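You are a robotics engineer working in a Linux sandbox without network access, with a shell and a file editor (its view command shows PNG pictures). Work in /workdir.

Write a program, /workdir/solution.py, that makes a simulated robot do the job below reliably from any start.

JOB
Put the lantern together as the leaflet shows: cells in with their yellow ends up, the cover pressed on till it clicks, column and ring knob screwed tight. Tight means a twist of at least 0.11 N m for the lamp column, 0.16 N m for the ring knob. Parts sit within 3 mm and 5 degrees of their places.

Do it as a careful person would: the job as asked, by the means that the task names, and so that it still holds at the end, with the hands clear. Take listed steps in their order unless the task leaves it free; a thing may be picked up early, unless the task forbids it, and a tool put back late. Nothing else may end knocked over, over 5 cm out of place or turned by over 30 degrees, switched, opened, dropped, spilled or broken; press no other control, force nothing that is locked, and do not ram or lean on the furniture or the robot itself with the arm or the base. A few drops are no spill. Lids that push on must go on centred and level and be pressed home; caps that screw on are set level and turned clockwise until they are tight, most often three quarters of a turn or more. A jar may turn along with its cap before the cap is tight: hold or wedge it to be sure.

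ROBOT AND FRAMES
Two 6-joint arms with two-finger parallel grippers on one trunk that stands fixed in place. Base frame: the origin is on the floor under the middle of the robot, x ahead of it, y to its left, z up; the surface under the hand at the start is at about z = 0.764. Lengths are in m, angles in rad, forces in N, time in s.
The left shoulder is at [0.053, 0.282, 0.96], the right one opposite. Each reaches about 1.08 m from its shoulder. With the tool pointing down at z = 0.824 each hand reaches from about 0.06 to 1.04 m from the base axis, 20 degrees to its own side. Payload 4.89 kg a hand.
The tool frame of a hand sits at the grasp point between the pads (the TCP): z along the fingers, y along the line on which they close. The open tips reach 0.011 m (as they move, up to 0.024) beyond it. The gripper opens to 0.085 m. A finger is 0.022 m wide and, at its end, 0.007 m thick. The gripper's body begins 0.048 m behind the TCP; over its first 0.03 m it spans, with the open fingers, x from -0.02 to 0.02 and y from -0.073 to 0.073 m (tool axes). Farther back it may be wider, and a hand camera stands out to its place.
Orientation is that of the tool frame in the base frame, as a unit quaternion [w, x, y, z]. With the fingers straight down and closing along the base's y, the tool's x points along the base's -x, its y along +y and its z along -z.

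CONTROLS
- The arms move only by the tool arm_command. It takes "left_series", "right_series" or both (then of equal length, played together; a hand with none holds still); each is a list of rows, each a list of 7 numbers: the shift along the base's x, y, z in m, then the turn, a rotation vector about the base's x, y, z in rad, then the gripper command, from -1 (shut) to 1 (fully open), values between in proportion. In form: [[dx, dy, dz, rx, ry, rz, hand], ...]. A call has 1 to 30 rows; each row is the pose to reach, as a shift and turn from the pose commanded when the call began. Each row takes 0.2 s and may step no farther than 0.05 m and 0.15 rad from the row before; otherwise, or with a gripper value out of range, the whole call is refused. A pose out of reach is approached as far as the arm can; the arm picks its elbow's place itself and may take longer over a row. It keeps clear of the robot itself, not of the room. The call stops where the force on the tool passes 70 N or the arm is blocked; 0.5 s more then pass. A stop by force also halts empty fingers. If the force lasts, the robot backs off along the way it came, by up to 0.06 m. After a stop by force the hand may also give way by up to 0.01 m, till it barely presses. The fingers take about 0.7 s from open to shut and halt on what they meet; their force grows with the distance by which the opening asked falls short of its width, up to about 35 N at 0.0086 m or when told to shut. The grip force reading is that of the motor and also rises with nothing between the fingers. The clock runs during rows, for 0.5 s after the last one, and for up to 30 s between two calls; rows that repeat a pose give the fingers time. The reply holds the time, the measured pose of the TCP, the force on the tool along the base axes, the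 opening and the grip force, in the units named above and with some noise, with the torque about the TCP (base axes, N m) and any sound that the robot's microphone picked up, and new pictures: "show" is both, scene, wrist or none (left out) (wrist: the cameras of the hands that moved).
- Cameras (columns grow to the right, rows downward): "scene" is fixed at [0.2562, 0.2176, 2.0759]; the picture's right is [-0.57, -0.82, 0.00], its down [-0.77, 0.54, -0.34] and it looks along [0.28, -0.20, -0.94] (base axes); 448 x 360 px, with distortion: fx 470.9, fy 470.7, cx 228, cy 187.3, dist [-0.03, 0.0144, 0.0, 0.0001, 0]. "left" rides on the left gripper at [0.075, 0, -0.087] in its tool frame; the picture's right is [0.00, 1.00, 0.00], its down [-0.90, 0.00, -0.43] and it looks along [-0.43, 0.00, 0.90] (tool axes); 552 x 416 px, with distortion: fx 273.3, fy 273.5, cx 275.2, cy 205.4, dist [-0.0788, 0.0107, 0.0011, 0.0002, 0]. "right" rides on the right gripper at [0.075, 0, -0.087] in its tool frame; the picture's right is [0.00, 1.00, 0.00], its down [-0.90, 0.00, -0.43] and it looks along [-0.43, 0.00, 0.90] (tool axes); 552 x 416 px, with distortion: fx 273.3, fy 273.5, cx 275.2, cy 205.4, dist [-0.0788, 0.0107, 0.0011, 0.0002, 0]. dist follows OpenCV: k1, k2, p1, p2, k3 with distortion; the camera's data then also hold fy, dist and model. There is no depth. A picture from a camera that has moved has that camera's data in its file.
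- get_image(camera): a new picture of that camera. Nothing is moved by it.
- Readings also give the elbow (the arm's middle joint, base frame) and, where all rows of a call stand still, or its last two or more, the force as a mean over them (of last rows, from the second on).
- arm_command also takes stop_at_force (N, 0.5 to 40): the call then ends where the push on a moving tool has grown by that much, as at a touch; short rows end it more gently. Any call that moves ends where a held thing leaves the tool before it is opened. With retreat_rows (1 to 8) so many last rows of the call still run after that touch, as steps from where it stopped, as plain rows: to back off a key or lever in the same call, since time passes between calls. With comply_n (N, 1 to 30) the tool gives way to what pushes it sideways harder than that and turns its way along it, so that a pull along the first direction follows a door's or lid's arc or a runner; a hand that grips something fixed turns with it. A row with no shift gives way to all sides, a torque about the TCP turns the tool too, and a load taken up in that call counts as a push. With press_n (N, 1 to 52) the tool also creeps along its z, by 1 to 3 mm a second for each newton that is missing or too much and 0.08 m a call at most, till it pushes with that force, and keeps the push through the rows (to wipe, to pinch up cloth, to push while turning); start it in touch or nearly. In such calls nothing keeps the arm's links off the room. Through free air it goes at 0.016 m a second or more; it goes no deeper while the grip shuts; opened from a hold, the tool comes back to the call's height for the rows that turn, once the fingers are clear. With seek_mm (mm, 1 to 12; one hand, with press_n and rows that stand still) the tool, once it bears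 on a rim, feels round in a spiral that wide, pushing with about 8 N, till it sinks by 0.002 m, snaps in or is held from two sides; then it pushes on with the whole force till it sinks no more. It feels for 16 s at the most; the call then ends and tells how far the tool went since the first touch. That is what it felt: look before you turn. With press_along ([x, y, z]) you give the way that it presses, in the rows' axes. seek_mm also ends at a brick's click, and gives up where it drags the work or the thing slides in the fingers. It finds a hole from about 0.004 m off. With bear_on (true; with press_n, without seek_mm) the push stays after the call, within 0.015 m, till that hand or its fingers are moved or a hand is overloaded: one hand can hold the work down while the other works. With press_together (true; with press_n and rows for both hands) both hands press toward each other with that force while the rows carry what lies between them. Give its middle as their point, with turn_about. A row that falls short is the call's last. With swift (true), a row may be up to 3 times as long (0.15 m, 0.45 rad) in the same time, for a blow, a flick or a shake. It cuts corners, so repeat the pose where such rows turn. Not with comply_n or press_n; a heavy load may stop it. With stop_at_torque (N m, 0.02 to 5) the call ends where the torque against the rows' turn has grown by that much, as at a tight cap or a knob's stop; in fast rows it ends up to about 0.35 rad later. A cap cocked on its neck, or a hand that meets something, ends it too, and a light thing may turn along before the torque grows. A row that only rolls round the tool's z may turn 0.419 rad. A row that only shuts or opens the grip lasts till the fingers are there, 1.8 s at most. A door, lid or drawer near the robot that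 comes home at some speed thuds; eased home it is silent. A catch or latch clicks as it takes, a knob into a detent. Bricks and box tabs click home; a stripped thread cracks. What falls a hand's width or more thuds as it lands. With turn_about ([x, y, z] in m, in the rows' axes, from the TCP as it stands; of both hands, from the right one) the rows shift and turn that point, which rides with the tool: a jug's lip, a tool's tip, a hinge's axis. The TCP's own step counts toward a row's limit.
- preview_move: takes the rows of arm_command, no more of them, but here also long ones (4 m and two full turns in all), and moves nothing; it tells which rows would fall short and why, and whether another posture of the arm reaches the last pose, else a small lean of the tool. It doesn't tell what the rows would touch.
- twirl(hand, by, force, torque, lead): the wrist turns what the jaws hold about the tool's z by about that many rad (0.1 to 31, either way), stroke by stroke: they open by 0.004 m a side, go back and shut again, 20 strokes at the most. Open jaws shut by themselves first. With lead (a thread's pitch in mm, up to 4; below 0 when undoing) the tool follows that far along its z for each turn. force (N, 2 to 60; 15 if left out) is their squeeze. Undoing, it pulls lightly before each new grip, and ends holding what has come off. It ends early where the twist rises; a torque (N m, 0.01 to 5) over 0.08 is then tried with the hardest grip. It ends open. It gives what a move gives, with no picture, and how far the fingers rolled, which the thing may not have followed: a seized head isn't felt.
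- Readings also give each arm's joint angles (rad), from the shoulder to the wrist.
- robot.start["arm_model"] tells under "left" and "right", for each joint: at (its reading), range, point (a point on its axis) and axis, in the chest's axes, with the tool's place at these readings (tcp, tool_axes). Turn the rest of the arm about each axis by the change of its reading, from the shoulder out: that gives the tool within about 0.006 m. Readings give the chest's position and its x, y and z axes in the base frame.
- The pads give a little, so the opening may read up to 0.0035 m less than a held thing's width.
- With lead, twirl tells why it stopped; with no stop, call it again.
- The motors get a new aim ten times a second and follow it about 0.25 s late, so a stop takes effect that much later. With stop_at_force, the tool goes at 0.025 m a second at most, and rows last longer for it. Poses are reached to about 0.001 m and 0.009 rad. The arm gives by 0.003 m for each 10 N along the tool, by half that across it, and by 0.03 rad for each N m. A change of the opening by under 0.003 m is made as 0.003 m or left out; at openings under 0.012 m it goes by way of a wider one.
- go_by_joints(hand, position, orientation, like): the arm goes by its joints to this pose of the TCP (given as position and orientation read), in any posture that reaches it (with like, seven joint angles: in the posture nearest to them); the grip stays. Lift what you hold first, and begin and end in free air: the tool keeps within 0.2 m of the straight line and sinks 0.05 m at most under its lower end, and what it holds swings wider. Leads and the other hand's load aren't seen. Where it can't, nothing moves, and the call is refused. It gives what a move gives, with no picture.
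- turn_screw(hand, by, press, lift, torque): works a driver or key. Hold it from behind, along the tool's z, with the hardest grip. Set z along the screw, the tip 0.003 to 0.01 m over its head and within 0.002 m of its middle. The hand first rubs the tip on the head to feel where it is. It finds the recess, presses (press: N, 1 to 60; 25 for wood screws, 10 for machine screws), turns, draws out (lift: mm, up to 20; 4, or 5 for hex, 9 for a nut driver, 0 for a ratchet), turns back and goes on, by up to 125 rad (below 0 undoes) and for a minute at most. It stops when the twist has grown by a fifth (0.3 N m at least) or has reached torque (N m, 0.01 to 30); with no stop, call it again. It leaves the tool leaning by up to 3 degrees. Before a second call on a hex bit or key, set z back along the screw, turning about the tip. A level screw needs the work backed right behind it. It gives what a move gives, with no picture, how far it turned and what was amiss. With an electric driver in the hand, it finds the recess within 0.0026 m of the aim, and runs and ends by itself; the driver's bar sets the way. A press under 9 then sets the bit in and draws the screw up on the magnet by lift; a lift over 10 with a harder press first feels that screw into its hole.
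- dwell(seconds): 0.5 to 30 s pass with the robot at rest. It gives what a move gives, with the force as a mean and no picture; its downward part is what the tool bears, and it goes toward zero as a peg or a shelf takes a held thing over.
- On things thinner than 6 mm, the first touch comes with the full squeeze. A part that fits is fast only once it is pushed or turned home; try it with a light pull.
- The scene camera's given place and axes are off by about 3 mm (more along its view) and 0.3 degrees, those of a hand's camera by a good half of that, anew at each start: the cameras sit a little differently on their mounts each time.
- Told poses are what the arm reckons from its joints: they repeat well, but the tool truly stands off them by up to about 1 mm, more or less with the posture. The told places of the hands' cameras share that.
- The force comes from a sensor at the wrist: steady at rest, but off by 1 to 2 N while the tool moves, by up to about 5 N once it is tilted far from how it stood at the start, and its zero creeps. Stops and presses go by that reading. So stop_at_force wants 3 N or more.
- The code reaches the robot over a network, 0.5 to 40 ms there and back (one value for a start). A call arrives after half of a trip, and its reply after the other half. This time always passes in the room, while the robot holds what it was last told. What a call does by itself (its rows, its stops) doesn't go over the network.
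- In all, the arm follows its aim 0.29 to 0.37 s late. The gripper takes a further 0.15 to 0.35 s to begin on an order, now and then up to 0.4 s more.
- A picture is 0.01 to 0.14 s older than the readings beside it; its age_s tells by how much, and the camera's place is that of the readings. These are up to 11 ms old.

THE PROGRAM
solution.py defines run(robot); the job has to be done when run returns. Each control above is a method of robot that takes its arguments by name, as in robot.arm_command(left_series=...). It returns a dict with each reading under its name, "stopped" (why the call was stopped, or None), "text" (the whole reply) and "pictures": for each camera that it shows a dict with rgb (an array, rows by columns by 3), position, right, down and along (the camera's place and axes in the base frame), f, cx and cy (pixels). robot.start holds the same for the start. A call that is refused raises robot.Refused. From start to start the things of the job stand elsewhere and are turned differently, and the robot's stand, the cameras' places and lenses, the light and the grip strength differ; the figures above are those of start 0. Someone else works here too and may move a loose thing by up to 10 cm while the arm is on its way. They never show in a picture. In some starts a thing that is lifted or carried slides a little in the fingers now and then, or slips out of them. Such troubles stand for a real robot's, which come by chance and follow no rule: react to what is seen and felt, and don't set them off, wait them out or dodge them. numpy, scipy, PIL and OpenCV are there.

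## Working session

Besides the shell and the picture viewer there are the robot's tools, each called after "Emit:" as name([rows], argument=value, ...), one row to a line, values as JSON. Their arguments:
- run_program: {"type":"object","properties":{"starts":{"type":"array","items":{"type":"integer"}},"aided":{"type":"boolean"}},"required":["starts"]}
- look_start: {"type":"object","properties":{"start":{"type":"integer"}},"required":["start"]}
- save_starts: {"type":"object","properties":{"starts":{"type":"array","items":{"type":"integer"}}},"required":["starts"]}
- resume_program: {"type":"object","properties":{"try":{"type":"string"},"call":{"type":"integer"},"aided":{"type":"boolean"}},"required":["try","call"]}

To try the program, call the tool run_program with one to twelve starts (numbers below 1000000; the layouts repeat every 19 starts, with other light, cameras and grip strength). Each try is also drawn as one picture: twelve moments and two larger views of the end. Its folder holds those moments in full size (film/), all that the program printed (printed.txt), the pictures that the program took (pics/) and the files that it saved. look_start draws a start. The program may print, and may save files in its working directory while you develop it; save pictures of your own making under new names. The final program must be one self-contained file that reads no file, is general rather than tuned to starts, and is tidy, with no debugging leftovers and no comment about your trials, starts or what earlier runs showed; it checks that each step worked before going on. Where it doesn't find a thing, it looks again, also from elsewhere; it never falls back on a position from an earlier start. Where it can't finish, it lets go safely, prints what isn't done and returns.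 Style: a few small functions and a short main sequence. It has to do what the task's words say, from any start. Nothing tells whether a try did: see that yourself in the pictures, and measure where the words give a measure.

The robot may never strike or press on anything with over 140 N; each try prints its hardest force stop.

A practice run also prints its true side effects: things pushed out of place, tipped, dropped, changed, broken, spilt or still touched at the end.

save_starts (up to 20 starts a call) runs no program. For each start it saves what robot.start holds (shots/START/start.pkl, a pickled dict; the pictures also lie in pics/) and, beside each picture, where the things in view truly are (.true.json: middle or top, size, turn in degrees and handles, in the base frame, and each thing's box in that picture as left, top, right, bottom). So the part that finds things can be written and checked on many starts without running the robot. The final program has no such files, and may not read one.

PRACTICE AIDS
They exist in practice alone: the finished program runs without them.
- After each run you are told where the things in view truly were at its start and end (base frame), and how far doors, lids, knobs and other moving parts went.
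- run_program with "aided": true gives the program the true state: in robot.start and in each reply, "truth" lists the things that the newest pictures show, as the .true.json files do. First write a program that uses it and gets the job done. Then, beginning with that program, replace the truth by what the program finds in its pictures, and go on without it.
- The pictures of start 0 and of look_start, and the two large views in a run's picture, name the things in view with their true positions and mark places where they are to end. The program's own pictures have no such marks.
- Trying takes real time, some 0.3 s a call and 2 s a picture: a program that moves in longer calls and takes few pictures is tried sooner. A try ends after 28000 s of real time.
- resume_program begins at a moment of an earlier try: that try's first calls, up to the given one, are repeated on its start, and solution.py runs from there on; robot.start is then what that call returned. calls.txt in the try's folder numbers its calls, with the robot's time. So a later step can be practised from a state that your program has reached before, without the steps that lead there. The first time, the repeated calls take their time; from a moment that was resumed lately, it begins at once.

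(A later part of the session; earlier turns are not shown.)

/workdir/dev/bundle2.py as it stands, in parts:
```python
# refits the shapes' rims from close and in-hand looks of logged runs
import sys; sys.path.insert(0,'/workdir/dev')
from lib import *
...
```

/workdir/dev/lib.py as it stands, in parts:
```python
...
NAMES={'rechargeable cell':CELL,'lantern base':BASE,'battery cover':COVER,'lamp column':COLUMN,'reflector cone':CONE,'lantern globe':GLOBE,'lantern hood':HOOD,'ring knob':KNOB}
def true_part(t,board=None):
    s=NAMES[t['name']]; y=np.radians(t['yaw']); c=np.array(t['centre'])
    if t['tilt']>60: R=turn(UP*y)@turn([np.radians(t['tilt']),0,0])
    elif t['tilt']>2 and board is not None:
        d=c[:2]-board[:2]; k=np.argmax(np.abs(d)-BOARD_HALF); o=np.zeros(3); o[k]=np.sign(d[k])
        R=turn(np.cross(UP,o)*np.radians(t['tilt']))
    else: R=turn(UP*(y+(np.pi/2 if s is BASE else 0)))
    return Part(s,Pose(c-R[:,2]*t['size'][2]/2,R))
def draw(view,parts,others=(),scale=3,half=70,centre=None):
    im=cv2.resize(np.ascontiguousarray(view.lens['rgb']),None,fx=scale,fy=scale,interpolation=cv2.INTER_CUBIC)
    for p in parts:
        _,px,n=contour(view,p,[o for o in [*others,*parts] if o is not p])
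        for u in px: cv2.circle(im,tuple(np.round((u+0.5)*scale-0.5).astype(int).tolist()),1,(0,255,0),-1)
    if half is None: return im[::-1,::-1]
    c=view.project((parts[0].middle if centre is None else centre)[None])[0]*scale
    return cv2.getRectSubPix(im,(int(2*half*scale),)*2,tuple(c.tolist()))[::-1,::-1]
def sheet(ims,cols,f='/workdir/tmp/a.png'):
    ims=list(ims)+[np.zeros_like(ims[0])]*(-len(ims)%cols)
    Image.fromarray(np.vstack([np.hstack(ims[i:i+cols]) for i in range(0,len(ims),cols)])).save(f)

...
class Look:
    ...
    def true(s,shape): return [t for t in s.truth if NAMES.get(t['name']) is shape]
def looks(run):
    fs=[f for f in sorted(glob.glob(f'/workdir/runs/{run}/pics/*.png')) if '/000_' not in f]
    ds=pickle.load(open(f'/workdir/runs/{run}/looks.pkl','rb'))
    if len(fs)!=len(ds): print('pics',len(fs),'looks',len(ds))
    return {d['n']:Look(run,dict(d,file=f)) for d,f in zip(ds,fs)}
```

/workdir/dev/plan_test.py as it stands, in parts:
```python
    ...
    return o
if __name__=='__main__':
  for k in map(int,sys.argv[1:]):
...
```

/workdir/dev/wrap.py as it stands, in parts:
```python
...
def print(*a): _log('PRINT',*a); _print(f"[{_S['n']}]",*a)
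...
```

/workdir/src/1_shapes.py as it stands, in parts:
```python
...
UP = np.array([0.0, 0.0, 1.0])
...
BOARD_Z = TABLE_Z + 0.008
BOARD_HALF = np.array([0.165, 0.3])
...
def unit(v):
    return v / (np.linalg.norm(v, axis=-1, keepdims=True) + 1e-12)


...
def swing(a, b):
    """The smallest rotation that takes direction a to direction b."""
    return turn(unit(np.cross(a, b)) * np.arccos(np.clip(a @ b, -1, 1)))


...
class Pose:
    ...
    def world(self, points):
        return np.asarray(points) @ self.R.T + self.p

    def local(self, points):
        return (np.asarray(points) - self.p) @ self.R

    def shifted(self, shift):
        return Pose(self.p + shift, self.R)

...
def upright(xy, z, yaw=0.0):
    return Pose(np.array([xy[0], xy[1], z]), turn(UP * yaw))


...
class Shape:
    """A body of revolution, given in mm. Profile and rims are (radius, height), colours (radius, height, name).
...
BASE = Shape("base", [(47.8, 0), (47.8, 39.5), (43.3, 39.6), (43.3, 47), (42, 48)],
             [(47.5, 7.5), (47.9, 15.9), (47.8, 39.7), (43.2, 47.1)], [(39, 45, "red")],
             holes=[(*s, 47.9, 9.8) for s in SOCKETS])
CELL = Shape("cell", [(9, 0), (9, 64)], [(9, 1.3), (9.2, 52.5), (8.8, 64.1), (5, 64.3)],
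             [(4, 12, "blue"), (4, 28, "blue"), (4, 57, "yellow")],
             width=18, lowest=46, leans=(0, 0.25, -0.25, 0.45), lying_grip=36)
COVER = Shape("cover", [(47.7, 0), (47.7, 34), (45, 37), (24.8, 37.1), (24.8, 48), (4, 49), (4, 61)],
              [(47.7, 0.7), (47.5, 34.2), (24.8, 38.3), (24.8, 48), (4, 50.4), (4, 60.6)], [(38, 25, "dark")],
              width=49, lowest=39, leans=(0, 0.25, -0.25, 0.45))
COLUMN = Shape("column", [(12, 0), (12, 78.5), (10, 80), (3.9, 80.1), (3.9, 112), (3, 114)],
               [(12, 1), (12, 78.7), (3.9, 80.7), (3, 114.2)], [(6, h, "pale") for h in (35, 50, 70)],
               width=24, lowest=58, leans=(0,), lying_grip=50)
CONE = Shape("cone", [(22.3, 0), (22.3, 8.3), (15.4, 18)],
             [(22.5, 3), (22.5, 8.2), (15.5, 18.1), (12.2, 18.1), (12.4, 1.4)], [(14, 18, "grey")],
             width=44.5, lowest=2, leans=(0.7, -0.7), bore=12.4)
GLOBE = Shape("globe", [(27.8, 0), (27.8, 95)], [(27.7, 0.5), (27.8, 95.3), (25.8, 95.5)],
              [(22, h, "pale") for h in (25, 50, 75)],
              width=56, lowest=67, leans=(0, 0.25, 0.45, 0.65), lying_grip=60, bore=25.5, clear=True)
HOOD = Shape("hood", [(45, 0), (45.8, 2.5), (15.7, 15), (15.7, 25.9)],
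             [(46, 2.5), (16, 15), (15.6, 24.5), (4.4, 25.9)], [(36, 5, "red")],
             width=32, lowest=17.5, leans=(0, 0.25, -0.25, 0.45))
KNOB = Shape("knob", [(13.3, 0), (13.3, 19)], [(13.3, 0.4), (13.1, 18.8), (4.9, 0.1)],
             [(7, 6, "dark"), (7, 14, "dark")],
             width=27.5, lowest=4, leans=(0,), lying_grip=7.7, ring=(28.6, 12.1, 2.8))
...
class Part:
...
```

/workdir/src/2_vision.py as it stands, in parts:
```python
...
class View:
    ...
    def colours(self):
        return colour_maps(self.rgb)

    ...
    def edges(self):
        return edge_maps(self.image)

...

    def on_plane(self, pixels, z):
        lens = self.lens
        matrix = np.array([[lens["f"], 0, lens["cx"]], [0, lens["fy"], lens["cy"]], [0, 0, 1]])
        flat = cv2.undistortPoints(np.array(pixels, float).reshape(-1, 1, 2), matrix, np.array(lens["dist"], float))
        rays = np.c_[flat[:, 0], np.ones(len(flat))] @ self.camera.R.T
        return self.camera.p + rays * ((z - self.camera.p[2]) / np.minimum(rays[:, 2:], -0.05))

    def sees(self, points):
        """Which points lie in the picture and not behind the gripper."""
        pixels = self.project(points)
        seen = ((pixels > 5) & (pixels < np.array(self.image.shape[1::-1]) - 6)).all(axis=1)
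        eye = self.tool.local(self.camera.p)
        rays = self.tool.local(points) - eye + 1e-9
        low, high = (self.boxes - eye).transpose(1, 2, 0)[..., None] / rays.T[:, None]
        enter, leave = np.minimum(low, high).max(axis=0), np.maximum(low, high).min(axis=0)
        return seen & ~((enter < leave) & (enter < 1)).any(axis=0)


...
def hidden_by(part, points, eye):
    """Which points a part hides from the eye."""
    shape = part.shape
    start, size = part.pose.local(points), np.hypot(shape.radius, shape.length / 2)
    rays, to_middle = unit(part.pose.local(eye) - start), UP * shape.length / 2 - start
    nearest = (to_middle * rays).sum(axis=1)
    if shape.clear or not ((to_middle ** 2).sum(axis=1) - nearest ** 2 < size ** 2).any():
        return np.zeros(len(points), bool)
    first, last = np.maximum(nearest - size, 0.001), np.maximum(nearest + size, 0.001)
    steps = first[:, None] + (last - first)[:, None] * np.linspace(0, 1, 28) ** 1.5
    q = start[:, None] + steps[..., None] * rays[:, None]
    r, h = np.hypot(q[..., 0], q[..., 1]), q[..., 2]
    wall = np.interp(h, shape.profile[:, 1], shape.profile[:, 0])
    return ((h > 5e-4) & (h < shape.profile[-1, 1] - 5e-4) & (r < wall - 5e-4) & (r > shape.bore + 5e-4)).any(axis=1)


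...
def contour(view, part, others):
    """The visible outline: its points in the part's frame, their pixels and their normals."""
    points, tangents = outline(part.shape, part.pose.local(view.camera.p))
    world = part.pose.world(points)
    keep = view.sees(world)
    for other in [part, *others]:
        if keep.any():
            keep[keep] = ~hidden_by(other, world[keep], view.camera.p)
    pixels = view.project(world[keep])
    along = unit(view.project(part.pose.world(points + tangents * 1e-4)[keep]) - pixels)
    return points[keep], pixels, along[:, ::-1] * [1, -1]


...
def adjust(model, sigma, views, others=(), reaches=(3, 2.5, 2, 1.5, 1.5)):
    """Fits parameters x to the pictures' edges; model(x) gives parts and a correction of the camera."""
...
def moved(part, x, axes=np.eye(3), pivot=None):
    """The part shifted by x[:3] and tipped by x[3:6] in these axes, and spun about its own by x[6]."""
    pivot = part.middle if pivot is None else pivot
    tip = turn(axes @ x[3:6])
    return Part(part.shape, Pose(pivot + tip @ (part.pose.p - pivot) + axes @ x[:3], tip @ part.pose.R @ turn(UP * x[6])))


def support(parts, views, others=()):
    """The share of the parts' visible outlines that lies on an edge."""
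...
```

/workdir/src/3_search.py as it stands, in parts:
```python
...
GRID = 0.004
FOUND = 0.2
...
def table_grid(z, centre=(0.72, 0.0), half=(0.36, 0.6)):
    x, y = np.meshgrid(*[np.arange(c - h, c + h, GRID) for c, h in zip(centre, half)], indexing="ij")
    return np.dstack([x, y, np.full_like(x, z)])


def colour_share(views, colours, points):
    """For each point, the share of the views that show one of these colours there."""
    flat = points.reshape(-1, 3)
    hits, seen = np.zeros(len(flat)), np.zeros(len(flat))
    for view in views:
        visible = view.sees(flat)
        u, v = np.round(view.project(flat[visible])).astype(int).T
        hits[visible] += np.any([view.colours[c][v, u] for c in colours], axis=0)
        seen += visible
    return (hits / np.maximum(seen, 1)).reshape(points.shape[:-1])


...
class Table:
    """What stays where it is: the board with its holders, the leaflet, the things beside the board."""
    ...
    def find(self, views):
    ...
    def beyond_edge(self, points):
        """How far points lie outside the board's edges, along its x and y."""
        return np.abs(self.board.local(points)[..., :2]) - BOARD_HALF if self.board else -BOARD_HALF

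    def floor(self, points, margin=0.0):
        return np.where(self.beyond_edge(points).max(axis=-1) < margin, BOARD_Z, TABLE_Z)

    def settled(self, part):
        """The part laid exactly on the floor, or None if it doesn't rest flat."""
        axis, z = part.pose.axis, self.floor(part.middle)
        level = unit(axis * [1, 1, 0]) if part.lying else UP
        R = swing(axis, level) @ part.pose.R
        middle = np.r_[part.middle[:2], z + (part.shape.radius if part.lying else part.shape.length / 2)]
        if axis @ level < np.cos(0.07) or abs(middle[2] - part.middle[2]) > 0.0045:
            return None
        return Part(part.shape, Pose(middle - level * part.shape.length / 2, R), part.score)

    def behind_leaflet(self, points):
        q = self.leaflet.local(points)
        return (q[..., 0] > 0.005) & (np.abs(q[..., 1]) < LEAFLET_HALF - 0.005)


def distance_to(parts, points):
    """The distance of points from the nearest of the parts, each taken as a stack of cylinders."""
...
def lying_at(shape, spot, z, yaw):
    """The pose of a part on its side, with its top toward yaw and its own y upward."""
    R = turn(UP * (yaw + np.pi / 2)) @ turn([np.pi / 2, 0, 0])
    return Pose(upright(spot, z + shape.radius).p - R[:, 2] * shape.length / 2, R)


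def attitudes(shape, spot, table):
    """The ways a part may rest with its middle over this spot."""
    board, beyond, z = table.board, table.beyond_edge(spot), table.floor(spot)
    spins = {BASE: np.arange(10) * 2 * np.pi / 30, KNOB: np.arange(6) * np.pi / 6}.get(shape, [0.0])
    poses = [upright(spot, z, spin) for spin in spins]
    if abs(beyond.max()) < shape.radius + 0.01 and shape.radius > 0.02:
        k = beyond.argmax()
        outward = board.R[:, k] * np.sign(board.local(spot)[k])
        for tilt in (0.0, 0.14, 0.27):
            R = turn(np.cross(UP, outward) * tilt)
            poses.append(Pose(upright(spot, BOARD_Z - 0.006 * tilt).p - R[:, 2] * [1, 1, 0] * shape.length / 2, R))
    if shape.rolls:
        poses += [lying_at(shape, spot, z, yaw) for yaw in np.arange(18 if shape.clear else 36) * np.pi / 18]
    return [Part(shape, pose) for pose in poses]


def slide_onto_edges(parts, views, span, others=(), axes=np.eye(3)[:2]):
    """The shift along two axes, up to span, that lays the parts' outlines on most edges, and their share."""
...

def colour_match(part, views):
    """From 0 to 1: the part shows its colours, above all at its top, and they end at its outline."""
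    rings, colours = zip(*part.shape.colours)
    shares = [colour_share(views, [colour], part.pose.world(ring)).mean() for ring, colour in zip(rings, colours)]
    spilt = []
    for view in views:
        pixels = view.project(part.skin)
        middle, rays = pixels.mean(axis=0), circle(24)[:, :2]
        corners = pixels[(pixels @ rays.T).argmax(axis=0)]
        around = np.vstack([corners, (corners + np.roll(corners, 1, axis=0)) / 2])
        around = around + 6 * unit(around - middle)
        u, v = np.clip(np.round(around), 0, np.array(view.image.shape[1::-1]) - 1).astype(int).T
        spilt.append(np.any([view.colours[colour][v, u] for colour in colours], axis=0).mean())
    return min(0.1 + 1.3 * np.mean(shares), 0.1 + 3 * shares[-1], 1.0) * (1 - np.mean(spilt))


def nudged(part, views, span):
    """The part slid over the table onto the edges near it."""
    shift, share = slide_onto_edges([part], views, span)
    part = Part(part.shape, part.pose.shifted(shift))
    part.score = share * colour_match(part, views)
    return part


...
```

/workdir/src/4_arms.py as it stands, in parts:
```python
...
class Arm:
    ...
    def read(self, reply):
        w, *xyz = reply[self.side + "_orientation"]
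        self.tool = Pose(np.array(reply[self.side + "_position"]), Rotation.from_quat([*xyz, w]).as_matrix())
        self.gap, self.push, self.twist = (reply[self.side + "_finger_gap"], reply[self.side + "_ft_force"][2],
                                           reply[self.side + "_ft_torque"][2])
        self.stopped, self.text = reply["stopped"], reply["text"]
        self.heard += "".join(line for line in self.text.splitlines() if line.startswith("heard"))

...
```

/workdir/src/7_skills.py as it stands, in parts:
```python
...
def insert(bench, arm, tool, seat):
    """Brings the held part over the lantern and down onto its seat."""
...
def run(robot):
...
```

View /workdir/tmp/a.png

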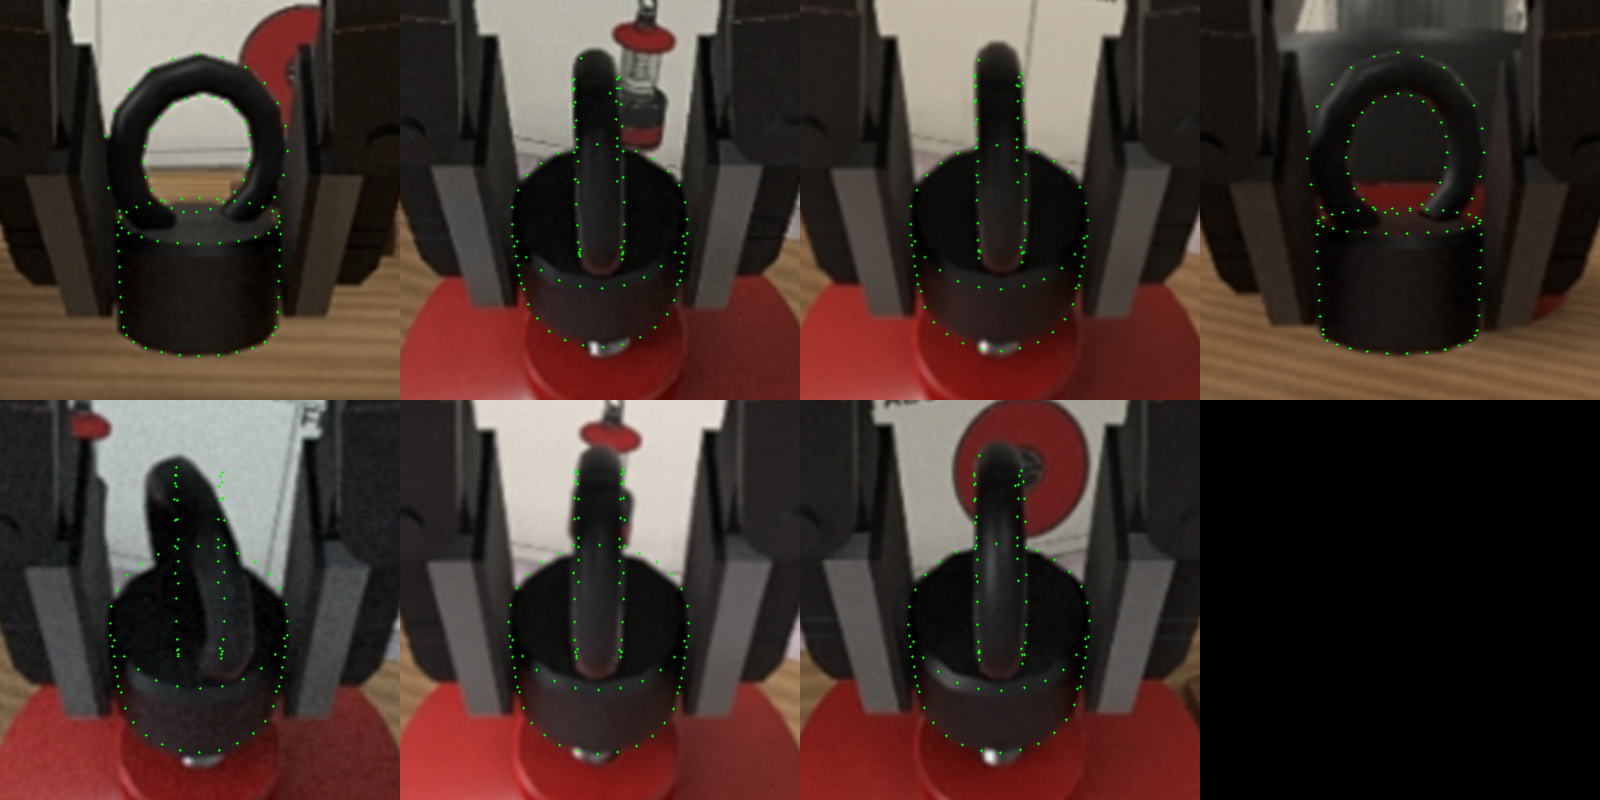

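```bash
cd /workdir && git init -q 2>/dev/null; printf 'runs\nshots\ntmp\nstart0\n__pycache__\n' > .gitignore; git add -A >/dev/null 2>&1; git -c user.name=a -c user.email=a@b commit -qm v1 2>&1 | tail -1; cp -r src tmp/src_v1
python - <<'E'
def sub(f,a,b):
    s=open(f).read(); assert s.count(a)==1,(f,a,s.count(a)); open(f,'w').write(s.replace(a,b))
f='src/1_shapes.py'
sub(f,"[(22.5, 3), (22.5, 8.2), (15.5, 18.1), (12.2, 18.1), (12.4, 1.4)]","[(22.2, 0.2), (15.4, 18.2), (12.2, 18.3), (12.4, 1.4)]")
sub(f,"[(9, 1.3), (9.2, 52.5), (8.8, 64.1), (5, 64.3)]","[(9.2, 1.7), (9.2, 52.6), (8.6, 64.2), (5, 64.2)]")
sub(f,'CELL = Shape("cell", [(9, 0), (9, 64)]','CELL = Shape("cell", [(9.1, 0), (9.1, 64)]')
sub(f,"[(13.3, 0.4), (13.1, 18.8), (4.9, 0.1)]","[(13, 0.1), (13.3, 18.3), (4.9, 0.1)]")
f='src/2_vision.py'
sub(f,'''    def sees(self, points):
        """Which points lie in the picture and not behind the gripper."""''','''    def sees(self, points, parts=()):
        """Which points lie in the picture and behind neither the gripper nor the parts."""''')
sub(f,'''        return seen & ~((enter < leave) & (enter < 1)).any(axis=0)
''','''        seen &= ~((enter < leave) & (enter < 1)).any(axis=0)
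        for part in parts:
            seen[seen] = ~hidden_by(part, points[seen], self.camera.p)
        return seen
''')
sub(f,'''    if shape.clear or not ((to_middle ** 2).sum(axis=1) - nearest ** 2 < size ** 2).any():
        return np.zeros(len(points), bool)
    first, last = np.maximum(nearest - size, 0.001), np.maximum(nearest + size, 0.001)
    steps = first[:, None] + (last - first)[:, None] * np.linspace(0, 1, 28) ** 1.5
    q = start[:, None] + steps[..., None] * rays[:, None]
    r, h = np.hypot(q[..., 0], q[..., 1]), q[..., 2]
    wall = np.interp(h, shape.profile[:, 1], shape.profile[:, 0])
    return ((h > 5e-4) & (h < shape.profile[-1, 1] - 5e-4) & (r < wall - 5e-4) & (r > shape.bore + 5e-4)).any(axis=1)
''','''    hidden = ((to_middle ** 2).sum(axis=1) - nearest ** 2 < size ** 2) & (not shape.clear)
    if hidden.any():
        first, last = (np.maximum(nearest[hidden, None] + end, 0.001) for end in (-size, size))
        steps = first + (last - first) * np.linspace(0, 1, 28) ** 1.5
        q = start[hidden, None] + steps[..., None] * rays[hidden, None]
        r, h = np.hypot(q[..., 0], q[..., 1]), q[..., 2]
        wall = np.interp(h, shape.profile[:, 1], shape.profile[:, 0])
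        depth = np.minimum(np.minimum(h, shape.profile[-1, 1] - h), np.minimum(wall - r, r - shape.bore))
        hidden[hidden] = (depth > 5e-4).any(axis=1)
    return hidden
''')
sub(f,'''    keep = view.sees(world)
    for other in [part, *others]:
        if keep.any():
            keep[keep] = ~hidden_by(other, world[keep], view.camera.p)
''','''    keep = view.sees(world, [part, *others])
''')
sub(f,'''    def on_plane(self, pixels, z):
        lens = self.lens
        matrix = np.array([[lens["f"], 0, lens["cx"]], [0, lens["fy"], lens["cy"]], [0, 0, 1]])
        flat = cv2.undistortPoints(np.array(pixels, float).reshape(-1, 1, 2), matrix, np.array(lens["dist"], float))
        rays = np.c_[flat[:, 0], np.ones(len(flat))] @ self.camera.R.T
        return self.camera.p + rays * ((z - self.camera.p[2]) / np.minimum(rays[:, 2:], -0.05))

''','')
f='src/3_search.py'
sub(f,'''def colour_share(views, colours, points):''','''def colour_share(views, colours, points, others=()):''')
sub(f,"visible = view.sees(flat)","visible = view.sees(flat, others)")
sub(f,'''    def settled(self, part):
        """The part laid exactly on the floor, or None if it doesn't rest flat."""
        axis, z = part.pose.axis, self.floor(part.middle)
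        level = unit(axis * [1, 1, 0]) if part.lying else UP
        R = swing(axis, level) @ part.pose.R
        middle = np.r_[part.middle[:2], z + (part.shape.radius if part.lying else part.shape.length / 2)]
        if axis @ level < np.cos(0.07) or abs(middle[2] - part.middle[2]) > 0.0045:
            return None
        return Part(part.shape, Pose(middle - level * part.shape.length / 2, R), part.score)
''','''    def floors(self, spot):
        """The heights at which a thing may stand here: two near the board's edge."""
        return {float(self.floor(spot, margin)) for margin in (-0.01, 0.01)}

    def settled(self, part, tilt=0.03, drop=0.002):
        """The part laid exactly on the nearest floor, or None if it is farther from that than tilt and drop."""
        axis, height = part.pose.axis, part.shape.radius if part.lying else part.shape.length / 2
        z = min((floor + height for floor in self.floors(part.middle)), key=lambda z: abs(z - part.middle[2]))
        level = unit(axis * [1, 1, 0]) if part.lying else UP
        if axis @ level < np.cos(tilt) or abs(z - part.middle[2]) > drop:
            return None
        foot = np.r_[part.middle[:2], z] - level * part.shape.length / 2
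        return Part(part.shape, Pose(foot, swing(axis, level) @ part.pose.R), part.score)
''')
sub(f,'''    board, beyond, z = table.board, table.beyond_edge(spot), table.floor(spot)
    spins = {BASE: np.arange(10) * 2 * np.pi / 30, KNOB: np.arange(6) * np.pi / 6}.get(shape, [0.0])
    poses = [upright(spot, z, spin) for spin in spins]
''','''    board, beyond = table.board, table.beyond_edge(spot)
    spins = {BASE: np.arange(10) * 2 * np.pi / 30, KNOB: np.arange(6) * np.pi / 6}.get(shape, [0.0])
    poses = [upright(spot, z, spin) for z in table.floors(spot) for spin in spins]
''')
sub(f,'''        poses += [lying_at(shape, spot, z, yaw) for yaw in np.arange(18 if shape.clear else 36) * np.pi / 18]''',
'''        yaws = np.arange(18 if shape.clear else 36) * np.pi / 18
        poses += [lying_at(shape, spot, z, yaw) for z in table.floors(spot) for yaw in yaws]''')
sub(f,"def colour_match(part, views):","def colour_match(part, views, others):")
sub(f,'''    shares = [colour_share(views, [colour], part.pose.world(ring)).mean() for ring, colour in zip(rings, colours)]''',
'''    shares = [colour_share(views, [colour], part.pose.world(ring), others).mean() for ring, colour in part.shape.colours]''')
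sub(f,'''    rings, colours = zip(*part.shape.colours)
''','')
sub(f,"np.any([view.colours[colour][v, u] for colour in colours], axis=0).mean())","np.any([view.colours[colour][v, u] for _, colour in part.shape.colours], axis=0).mean())")
s=open(f).read(); i=s.index('def nudged')
s=s[:i]+'''def nudged(part, views, others, span):
    """The part slid over the table onto the edges near it."""
    shift, share = slide_onto_edges([part], views, span, others)
    return Part(part.shape, part.pose.shifted(shift), share)


def refine(part, views, others, height=0.0005, tipping=0.005):
    """The part's pose fitted to the pictures, and scored by its edges."""
    sigma = [0.004, 0.004, height, tipping, tipping, 0.1, 0.3]
    part = moved(part, adjust(lambda x: ([moved(part, x)], None), sigma, views, others, (4, 3, 2.5, 2, 1.5, 1.5)))
    part.score = support([part], views, others)
    return part


def rested(part, views, table, others):
    """The fit near a guess, scored by edges and colours: flat on the floor unless it is clearly propped up."""
    fit = refine(part, views, others, height=0.002, tipping=0.1)
    flat = table.settled(fit, tilt=0.2, drop=0.006)
    flat = flat and refine(flat, views, others)
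    if flat and flat.score > 0.85 * fit.score:
        fit = flat
    fit.score *= colour_match(fit, views, others)
    return fit


def best_views(views, spot, others=(), count=3):
    around = spot + np.array([[0, 0, 0], [0.03, 0, 0.03], [-0.03, 0, 0], [0, 0.03, 0], [0, -0.03, 0]])
    seen = [(-view.sees(around).sum() * view.sees(around[:1], others).sum(), np.linalg.norm(view.camera.p - spot), k)
            for k, view in enumerate(views)]
    return [views[k] for hits, _, k in sorted(seen)[:count] if hits <= -3]


def likely_spots(shape, views, table, others, count):
    """Spots on and around the board where the pictures agree on the shape's colours."""
    levels = [(BOARD_Z + max(ring[0, 2] for ring, _ in shape.colours[:2]), 0.6 * shape.radius)]
    levels += [(BOARD_Z - 0.004 + shape.radius, shape.length / 4)] * shape.rolls
    spots = []
    for z, blur in levels:
        grid = table_grid(z, table.board.p[:2] - [0.02, 0], BOARD_HALF + [0.13, 0.16])
        shares = [colour_share(views, [colour], grid, others) for colour in {colour for _, colour in shape.colours}]
        share = sum(shares) * (distance_to(others, grid) > 0.003) * ~table.behind_leaflet(grid + [0.02, 0, 0])
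        near, far = (cv2.GaussianBlur(share, (0, 0), k * blur / GRID) for k in (1, 3))
        merit = (near - 0.7 * far) * np.all([maximum_filter(share, 21) > 0 for share in shares], axis=0)
        peaks = (merit == maximum_filter(merit, 7)) & (merit > 0.04)
        spots += zip(merit[peaks], grid[peaks])
    chosen = []
    for _, spot in sorted(spots, key=lambda s: -s[0]):
        if all(np.linalg.norm((spot - other)[:2]) > 0.012 for other in chosen):
            chosen.append(spot)
    return chosen[:count]


def search(shape, views, table, others, wanted=1):
    """The best fits of this shape in the pictures, apart from the parts that are known."""
    guesses = []
    for spot in likely_spots(shape, views, table, others, 4 + 2 * wanted):
        near = best_views(views, spot, others)
        here = [nudged(part, near[:2], (), 0.015) for part in attitudes(shape, spot, table) if near]
        here = [(part.score * colour_match(part, near[:2], ()), part, near) for part in here
                if not table.behind_leaflet(part.skin).any()]
        guesses += sorted(here, key=lambda guess: -guess[0])[:3]
    guesses.sort(key=lambda guess: -guess[0])
    fits = [rested(part, near, table, others) for _, part, near in guesses[:3 + 4 * wanted]]
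    found = []
    for part in sorted(fits, key=lambda part: -part.score):
        if part.score > FOUND and distance_to([*others, *found], part.middle) > shape.radius / 2:
            found.append(part)
    return found[:wanted]


'''
open(f,'w').write(s)
E
cat > dev/survey_test.py <<'E'
# replays every first pass of a survey of the logged runs, searching afresh
import sys; sys.path.insert(0,'/workdir/dev')
from lib import *
ORDER=[HOOD, COVER, CELL, COLUMN, KNOB, CONE, GLOBE]
def surveys(L):
    ls=list(L.values()); k=0
    while k<len(ls):
        g=ls[k:k+8]
        if len(g)==8 and all(abs(l.p[2]-1.06)<.003 and l.gap>.08 for l in g): yield g,ls[min(k+8,len(ls)-1)]; k+=8
        else: k+=1
def one(run):
    L=looks(run); last=list(L.values()); fix={s:[l.fix for l in last if l.side==s][-1] for s in('left','right')}; table=Table(); out=[]
    for g,nxt in surveys(L):
        t0=time.process_time()
        for l in g: l.fix=fix[l.side]
        views=[l.view for l in g]
        if not table.board: table.find(views); lantern=[l for l in last if l.loose][0].lantern
        else: lantern=nxt.lantern
        T=[]
        for l in g:
            for t in l.truth:
                if t['name'] in NAMES and not any(u['name']==t['name'] and np.linalg.norm(np.subtract(u['centre'],t['centre']))<.005 for u in T): T.append(t)
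        T=[t for t in T if np.linalg.norm((t['centre']-lantern[0].pose.p)[:2])>.04]
        known=list(lantern); row=[]
        for s in ORDER:
            ts=[t for t in T if NAMES[t['name']] is s]
            if not ts: continue
            fs=search(s,views,table,known,len(ts)); known+=fs
            row+=['!!MISS '+s.name]*(len(ts)-len(fs))
            for f in fs:
                t=min(ts,key=lambda t:np.linalg.norm(t['centre']-f.middle)); e=(f.middle-t['centre'])*1000
                tilt=np.degrees(np.arccos(min(1,f.pose.axis[2]))); bad=np.linalg.norm(e)>4 or abs(tilt-t['tilt'])>3
                row.append(f"{s.name[:4]} {f.score:.2f}"+(f" !!{np.round(e).tolist()} {tilt:.0f}/{t['tilt']}" if bad else ''))
        out.append(f"{run[4:]}@{g[0].n} {time.process_time()-t0:.0f}s "+' '.join(row))
        for l in g: del l.view
    return '\n'.join(out)
if __name__=='__main__':
    from multiprocessing import Pool
    cv2.setNumThreads(1)
    with Pool(2) as p:
        for r in p.imap(one,[r for r in sorted(os.listdir('/workdir/runs')) if any(r.startswith(a) for a in sys.argv[1:])]): print(r,flush=True)
E
export OMP_NUM_THREADS=1 OPENBLAS_NUM_THREADS=1; time python dev/survey_test.py 016 017
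```

```text
bash: line 86: git: command not found
start0@3 17s hood 0.59 cove 0.42 cell 0.63 cell 0.54 cell 0.50 colu 0.54 knob 0.56 cone 0.50 glob 0.35
start13@3 14s hood 0.75 cove 0.46 cell 0.65 cell 0.62 cell 0.44 colu 0.63 knob 0.69 cone 0.54 glob 0.39
start13@258 3s knob 0.55
start1@3 15s hood 0.61 cove 0.52 cell 0.72 cell 0.64 cell 0.60 colu 0.61 knob 0.44 !!MISS cone glob 0.38
start1@41 16s hood 0.64 cove 0.53 cell 0.59 cell 0.55 cell 0.38 colu 0.51 knob 0.53 cone 0.44 glob 0.37
start1@179 8s hood 0.59 knob 0.61 !!MISS cone glob 0.38
start1@197 8s hood 0.64 knob 0.58 cone 0.47 glob 0.37
start1@284 4s knob 0.44 !![-0.0, 1.0, 0.0] 98/104
start10@3 15s hood 0.57 cove 0.39 cell 0.60 cell 0.48 cell 0.47 colu 0.50 knob 0.50 cone 0.46 glob 0.21
start10@86 13s hood 0.55 cove 0.40 cell 0.60 colu 0.55 knob 0.48 cone 0.45 glob 0.23
start10@210 7s hood 0.60 knob 0.53 glob 0.36
start3@3 17s hood 0.73 cove 0.42 cell 0.67 cell 0.56 cell 0.53 colu 0.65 knob 0.46 cone 0.47 glob 0.32
start3@41 15s hood 0.68 cove 0.55 cell 0.58 cell 0.32 cell 0.32 colu 0.63 knob 0.50 cone 0.54 glob 0.37
start5@3 16s hood 0.56 cove 0.49 cell 0.59 cell 0.51 cell 0.49 colu 0.54 knob 0.55 cone 0.45 glob 0.32
start5@173 7s hood 0.58 knob 0.59 glob 0.35
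start5@191 6s hood 0.55 knob 0.62 glob 0.38
start5@210 7s hood 0.60 knob 0.56 glob 0.38
start5@228 6s hood 0.58 knob 0.61 glob 0.39
start5@246 6s hood 0.62 knob 0.56 glob 0.36
start6@3 17s hood 0.69 cove 0.45 cell 0.66 cell 0.64 cell 0.60 colu 0.52 knob 0.65 cone 0.54 glob 0.35
start7@3 16s hood 0.70 cove 0.38 cell 0.67 cell 0.56 cell 0.43 colu 0.60 knob 0.56 cone 0.51 glob 0.42
start7@41 15s hood 0.75 cove 0.50 cell 0.67 cell 0.49 cell 0.47 colu 0.66 knob 0.70 cone 0.61 glob 0.39
start7@239 8s hood 0.80 knob 0.69 cone 0.60 glob 0.49
start7@264 8s hood 0.77 knob 0.60 cone 0.52 glob 0.44
start7@289 8s hood 0.69 knob 0.59 cone 0.43 glob 0.46
start8@3 16s hood 0.58 cove 0.52 cell 0.64 cell 0.54 cell 0.41 colu 0.57 knob 0.55 cone 0.51 glob 0.35
start9@3 17s hood 0.63 cove 0.56 cell 0.65 cell 0.59 cell 0.50 colu 0.53 knob 0.65 cone 0.54 glob 0.39
start9@217 4s knob 0.57
start9@235 4s knob 0.58
start9@253 3s knob 0.49
start9@271 4s knob 0.57
real	2m45.227s
user	5m19.861s
sys	0m0.570s
```

```bash
cd /workdir && export OMP_NUM_THREADS=1; cat > dev/t9.py <<'E'
import sys; sys.path.insert(0,'/workdir/dev')
from survey_test import *
ims=[]
for run,k,S in (('017_start1',0,CONE),('017_start1',2,CONE),('017_start10',0,GLOBE)):
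    L=looks(run); last=list(L.values()); fix={s:[l.fix for l in last if l.side==s][-1] for s in('left','right')}; table=Table()
    g,nxt=list(surveys(L))[k]
    for l in g: l.fix=fix[l.side]
    views=[l.view for l in g]; table.find(views)
    t=[t for l in g for t in l.true(S)][0]; p=true_part(t,table.board.p); near=best_views(views,p.middle)
    f=rested(p,near,table,[]); print(run,S.name,'score',f.score,'col',colour_match(f,near,[]),[round(support([f],[v]),2) for v in near])
    print('spots',[np.round((s-p.middle)[:2]*1000).tolist() for s in likely_spots(S,views,table,[],14)])
    for v in near:
        ims.append(draw(v,[f],scale=3,half=50)); rgb=v.lens['rgb']
        v.lens['rgb']=(np.dstack([v.colours['grey'],v.colours['pale'],v.colours['dark']])*255).astype(np.uint8); ims.append(draw(v,[],scale=3,half=50,centre=f.middle)); v.lens['rgb']=rgb
sheet(ims,6)
E
python dev/t9.py
```

```text
017_start1 cone score 0.5297688354737183 col 1.0 [np.float64(0.44), np.float64(0.66), np.float64(0.39)]
spots [[270.0, -344.0], [210.0, 300.0], [186.0, -104.0], [278.0, -44.0], [198.0, -40.0], [370.0, 332.0], [390.0, 332.0], [390.0, -96.0], [-2.0, 0.0], [290.0, 184.0], [294.0, 76.0], [114.0, 376.0], [318.0, 520.0], [98.0, 300.0]]
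017_start1 cone score 0.49232675255330416 col 1.0 [np.float64(0.32), np.float64(0.45), np.float64(0.61)]
spots [[202.0, -281.0], [122.0, -45.0], [74.0, 175.0], [214.0, 15.0], [302.0, 391.0], [222.0, 231.0], [322.0, -37.0], [-2.0, -1.0], [222.0, 119.0], [250.0, 575.0], [58.0, -301.0], [2.0, -301.0], [274.0, 511.0], [158.0, 579.0]]
017_start10 globe score 0.23607609918994393 col 0.6047453703703703 [np.float64(0.52), np.float64(0.33), np.float64(0.27)]
spots [[353.0, 87.0], [357.0, 239.0], [361.0, 391.0], [249.0, 63.0], [1.0, -21.0], [449.0, 455.0], [265.0, 59.0], [449.0, 23.0], [353.0, 99.0], [449.0, -221.0], [241.0, -61.0], [161.0, 499.0], [265.0, -61.0], [61.0, 407.0]]
```

View /workdir/tmp/a.png

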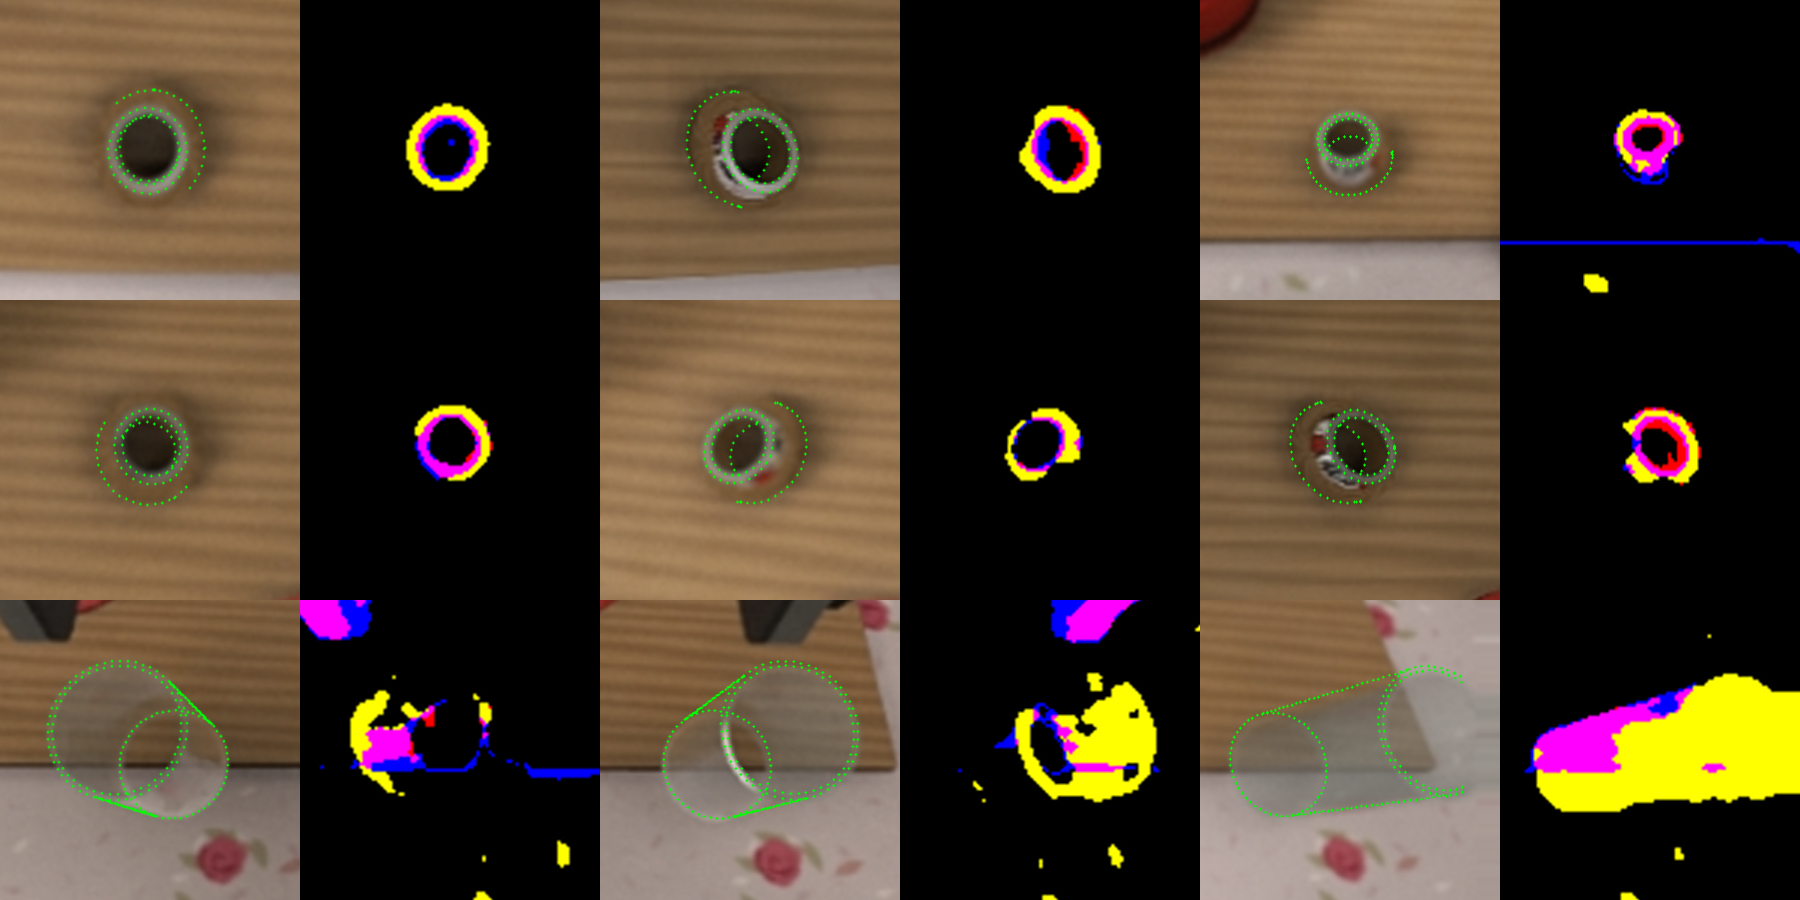

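```bash
cd /workdir && export OMP_NUM_THREADS=1 OPENBLAS_NUM_THREADS=1; cat > dev/ed.py <<'E'
def sub(f,a,b):
    f=f if '/' in f else __import__('glob').glob(f'/workdir/src/{f}_*.py')[0]
    s=open(f).read(); assert s.count(a)==1,(f,a,s.count(a)); open(f,'w').write(s.replace(a,b))
E
python - <<'E'
import sys; sys.path.insert(0,'dev'); from ed import sub
sub('3',"likely_spots(shape, views, table, others, 4 + 2 * wanted)","likely_spots(shape, views, table, others, 6 + 2 * wanted if shape.rolls else 20)")
sub('1','[(22, h, "pale") for h in (25, 50, 75)]','[(22, h, "grey") for h in (25, 50, 75)]')
sub('3',"min(0.1 + 1.3 * np.mean(shares), 0.1 + 3 * shares[-1], 1.0)","min(0.1 + 1.6 * np.mean(shares), 0.1 + 3 * shares[-1], 1.0)")
sub('dev/survey_test.py',"fs=search(s,views,table,known,len(ts)); known+=fs","fs=search(s,views,table,known,len(ts)+1); ru=fs[len(ts):]; fs=fs[:len(ts)]; known+=fs")
sub('dev/survey_test.py',"""        out.append(f"{run[4:]}""","""            if ru: row.append('(%.2f)'%ru[0].score)\n        out.append(f"{run[4:]}""")
E
time python dev/survey_test.py 016 017
```

```text
start0@3 21s hood 0.59 cove 0.42 cell 0.63 cell 0.56 cell 0.54 colu 0.54 knob 0.56 (0.23) cone 0.50 glob 0.37 !![70.0, -184.0, -27.0] 90/0 (0.36)
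start13@3 18s hood 0.75 cove 0.46 cell 0.65 cell 0.62 cell 0.53 colu 0.63 knob 0.69 (0.24) cone 0.54 glob 0.38 (0.37)
start13@258 4s knob 0.55 (0.24)
start1@3 20s hood 0.61 cove 0.52 cell 0.72 cell 0.64 cell 0.60 colu 0.61 knob 0.44 (0.23) cone 0.53 glob 0.44 !![84.0, -250.0, -27.0] 90/0 (0.37)
start1@41 19s hood 0.64 cove 0.53 cell 0.64 cell 0.63 cell 0.46 colu 0.51 knob 0.53 (0.35) cone 0.44 glob 0.47 !![84.0, -250.0, -27.0] 90/0 (0.43)
start1@179 12s hood 0.59 knob 0.61 (0.24) cone 0.49 glob 0.45 !![84.0, -250.0, -27.0] 90/0 (0.38)
start1@197 10s hood 0.64 knob 0.58 (0.34) cone 0.47 glob 0.46 !![84.0, -250.0, -27.0] 90/0 (0.42)
start1@284 5s knob 0.44 !![-0.0, 1.0, 0.0] 98/104 (0.23)
start10@3 20s hood 0.57 cove 0.39 cell 0.64 cell 0.56 cell 0.47 colu 0.50 knob 0.50 (0.23) cone 0.46 glob 0.51 !![324.0, -253.0, -25.0] 90/16 (0.36)
start10@86 18s hood 0.55 cove 0.40 cell 0.62 colu 0.55 knob 0.48 (0.25) cone 0.45 glob 0.53 !![323.0, -253.0, -25.0] 90/16 (0.37)
start10@210 9s hood 0.60 knob 0.53 (0.26) glob 0.52 !![386.0, -278.0, -0.0] 90/90 (0.36)
start3@3 22s hood 0.73 cove 0.42 cell 0.67 cell 0.56 cell 0.53 (0.31) colu 0.65 knob 0.46 (0.26) cone 0.47 glob 0.51 !![280.0, -282.0, -27.0] 90/0 (0.45)
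start3@41 20s hood 0.68 cove 0.55 cell 0.58 cell 0.39 cell 0.38 colu 0.63 knob 0.50 (0.35) cone 0.54 glob 0.50 !![279.0, -281.0, -27.0] 90/0 (0.37)
start5@3 20s hood 0.56 cove 0.49 cell 0.66 cell 0.55 cell 0.52 colu 0.54 knob 0.55 (0.22) cone 0.45 glob 0.51 !![109.0, -250.0, -27.0] 90/0 (0.40)
start5@173 10s hood 0.58 knob 0.59 (0.23) glob 0.48 !![109.0, -250.0, -27.0] 90/0 (0.43)
start5@191 9s hood 0.55 knob 0.62 (0.35) glob 0.47 (0.40)
start5@210 10s hood 0.60 knob 0.56 (0.24) glob 0.49 !![109.0, -250.0, -27.0] 90/0 (0.49)
start5@228 9s hood 0.58 knob 0.61 (0.33) glob 0.47 (0.42)
start5@246 10s hood 0.62 knob 0.56 (0.25) glob 0.52 !![109.0, -251.0, -27.0] 90/0 (0.46)
start6@3 24s hood 0.69 cove 0.45 cell 0.66 cell 0.64 cell 0.60 colu 0.52 knob 0.65 (0.22) cone 0.54 glob 0.50 !![34.0, -173.0, -27.0] 90/0 (0.35)
start7@3 24s hood 0.70 cove 0.38 cell 0.67 cell 0.56 cell 0.52 colu 0.60 (0.26) knob 0.56 (0.29) cone 0.51 glob 0.46 !![90.0, -238.0, -27.0] 90/0 (0.42)
start7@41 22s hood 0.75 cove 0.50 cell 0.67 cell 0.58 cell 0.56 colu 0.66 knob 0.70 (0.34) cone 0.61 glob 0.49 !![91.0, -238.0, -27.0] 90/0 (0.45)
start7@239 11s hood 0.80 knob 0.69 (0.24) cone 0.60 glob 0.49 (0.45)
start7@264 10s hood 0.77 knob 0.60 (0.23) cone 0.52 glob 0.46 !![90.0, -238.0, -27.0] 90/0 (0.44)
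start7@289 10s hood 0.69 knob 0.59 (0.24) cone 0.43 glob 0.46 (0.45)
start8@3 24s hood 0.58 cove 0.52 cell 0.64 cell 0.54 cell 0.49 colu 0.57 (0.28) knob 0.55 (0.26) cone 0.51 glob 0.48 !![-4.0, -216.0, -27.0] 90/0 (0.34)
start9@3 22s hood 0.63 cove 0.56 cell 0.66 cell 0.65 cell 0.55 colu 0.53 knob 0.65 (0.21) cone 0.54 glob 0.51 !![17.0, -206.0, -27.0] 90/0 (0.39)
start9@217 5s knob 0.57 (0.22)
start9@235 5s knob 0.58 (0.21)
start9@253 4s knob 0.49 (0.31)
start9@271 5s knob 0.57 (0.22)
real	3m42.198s
user	7m11.698s
sys	0m0.555s
```

```bash
cd /workdir && export OMP_NUM_THREADS=1 OPENBLAS_NUM_THREADS=1; python - <<'E'
import sys; sys.path.insert(0,'dev'); from ed import sub
sub('1','[(22, h, "grey") for h in (25, 50, 75)]','[(22, h, "pale") for h in (25, 50, 75)]')
E
cat > dev/t9.py <<'E'
import sys; sys.path.insert(0,'/workdir/dev')
from survey_test import *
ims=[]
for run,k,S,w in (('017_start1',1,KNOB,1),('017_start7',0,KNOB,1),('017_start9',2,KNOB,1),('017_start3',0,CELL,3),('017_start8',0,COLUMN,1),('017_start10',0,GLOBE,1)):
    L=looks(run); last=list(L.values()); fix={s:[l.fix for l in last if l.side==s][-1] for s in('left','right')}; table=Table()
    g,nxt=list(surveys(L))[k]
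    for l in g: l.fix=fix[l.side]
    views=[l.view for l in g]; table.find(views); ref=nxt if nxt.loose else [l for l in last if l.loose][0]
    fs=search(S,views,table,[p for p in ref.lantern+ref.loose if p.shape is not S],w+1); f=fs[-1]; print(run,S.name,[round(p.score,2) for p in fs],np.round(table.board.local(f.middle),3),f.lying)
    for v in best_views(views,f.middle)[:2]: ims.append(draw(v,[f],scale=3,half=50))
sheet(ims,6)
E
python dev/t9.py
```

```text
017_start1 knob [np.float64(0.52), np.float64(0.34)] [0.282 0.342 0.005] True
017_start7 knob [np.float64(0.56), np.float64(0.29)] [0.263 0.359 0.014] False
017_start9 knob [np.float64(0.46), np.float64(0.21)] [0.131 0.418 0.005] True
017_start3 cell [np.float64(0.67), np.float64(0.56), np.float64(0.53), np.float64(0.31)] [-0.103  0.09   0.009] True
017_start8 column [np.float64(0.57)] [ 0.072 -0.139  0.057] False
017_start10 globe [np.float64(0.25)] [-0.175 -0.205  0.044] False
```

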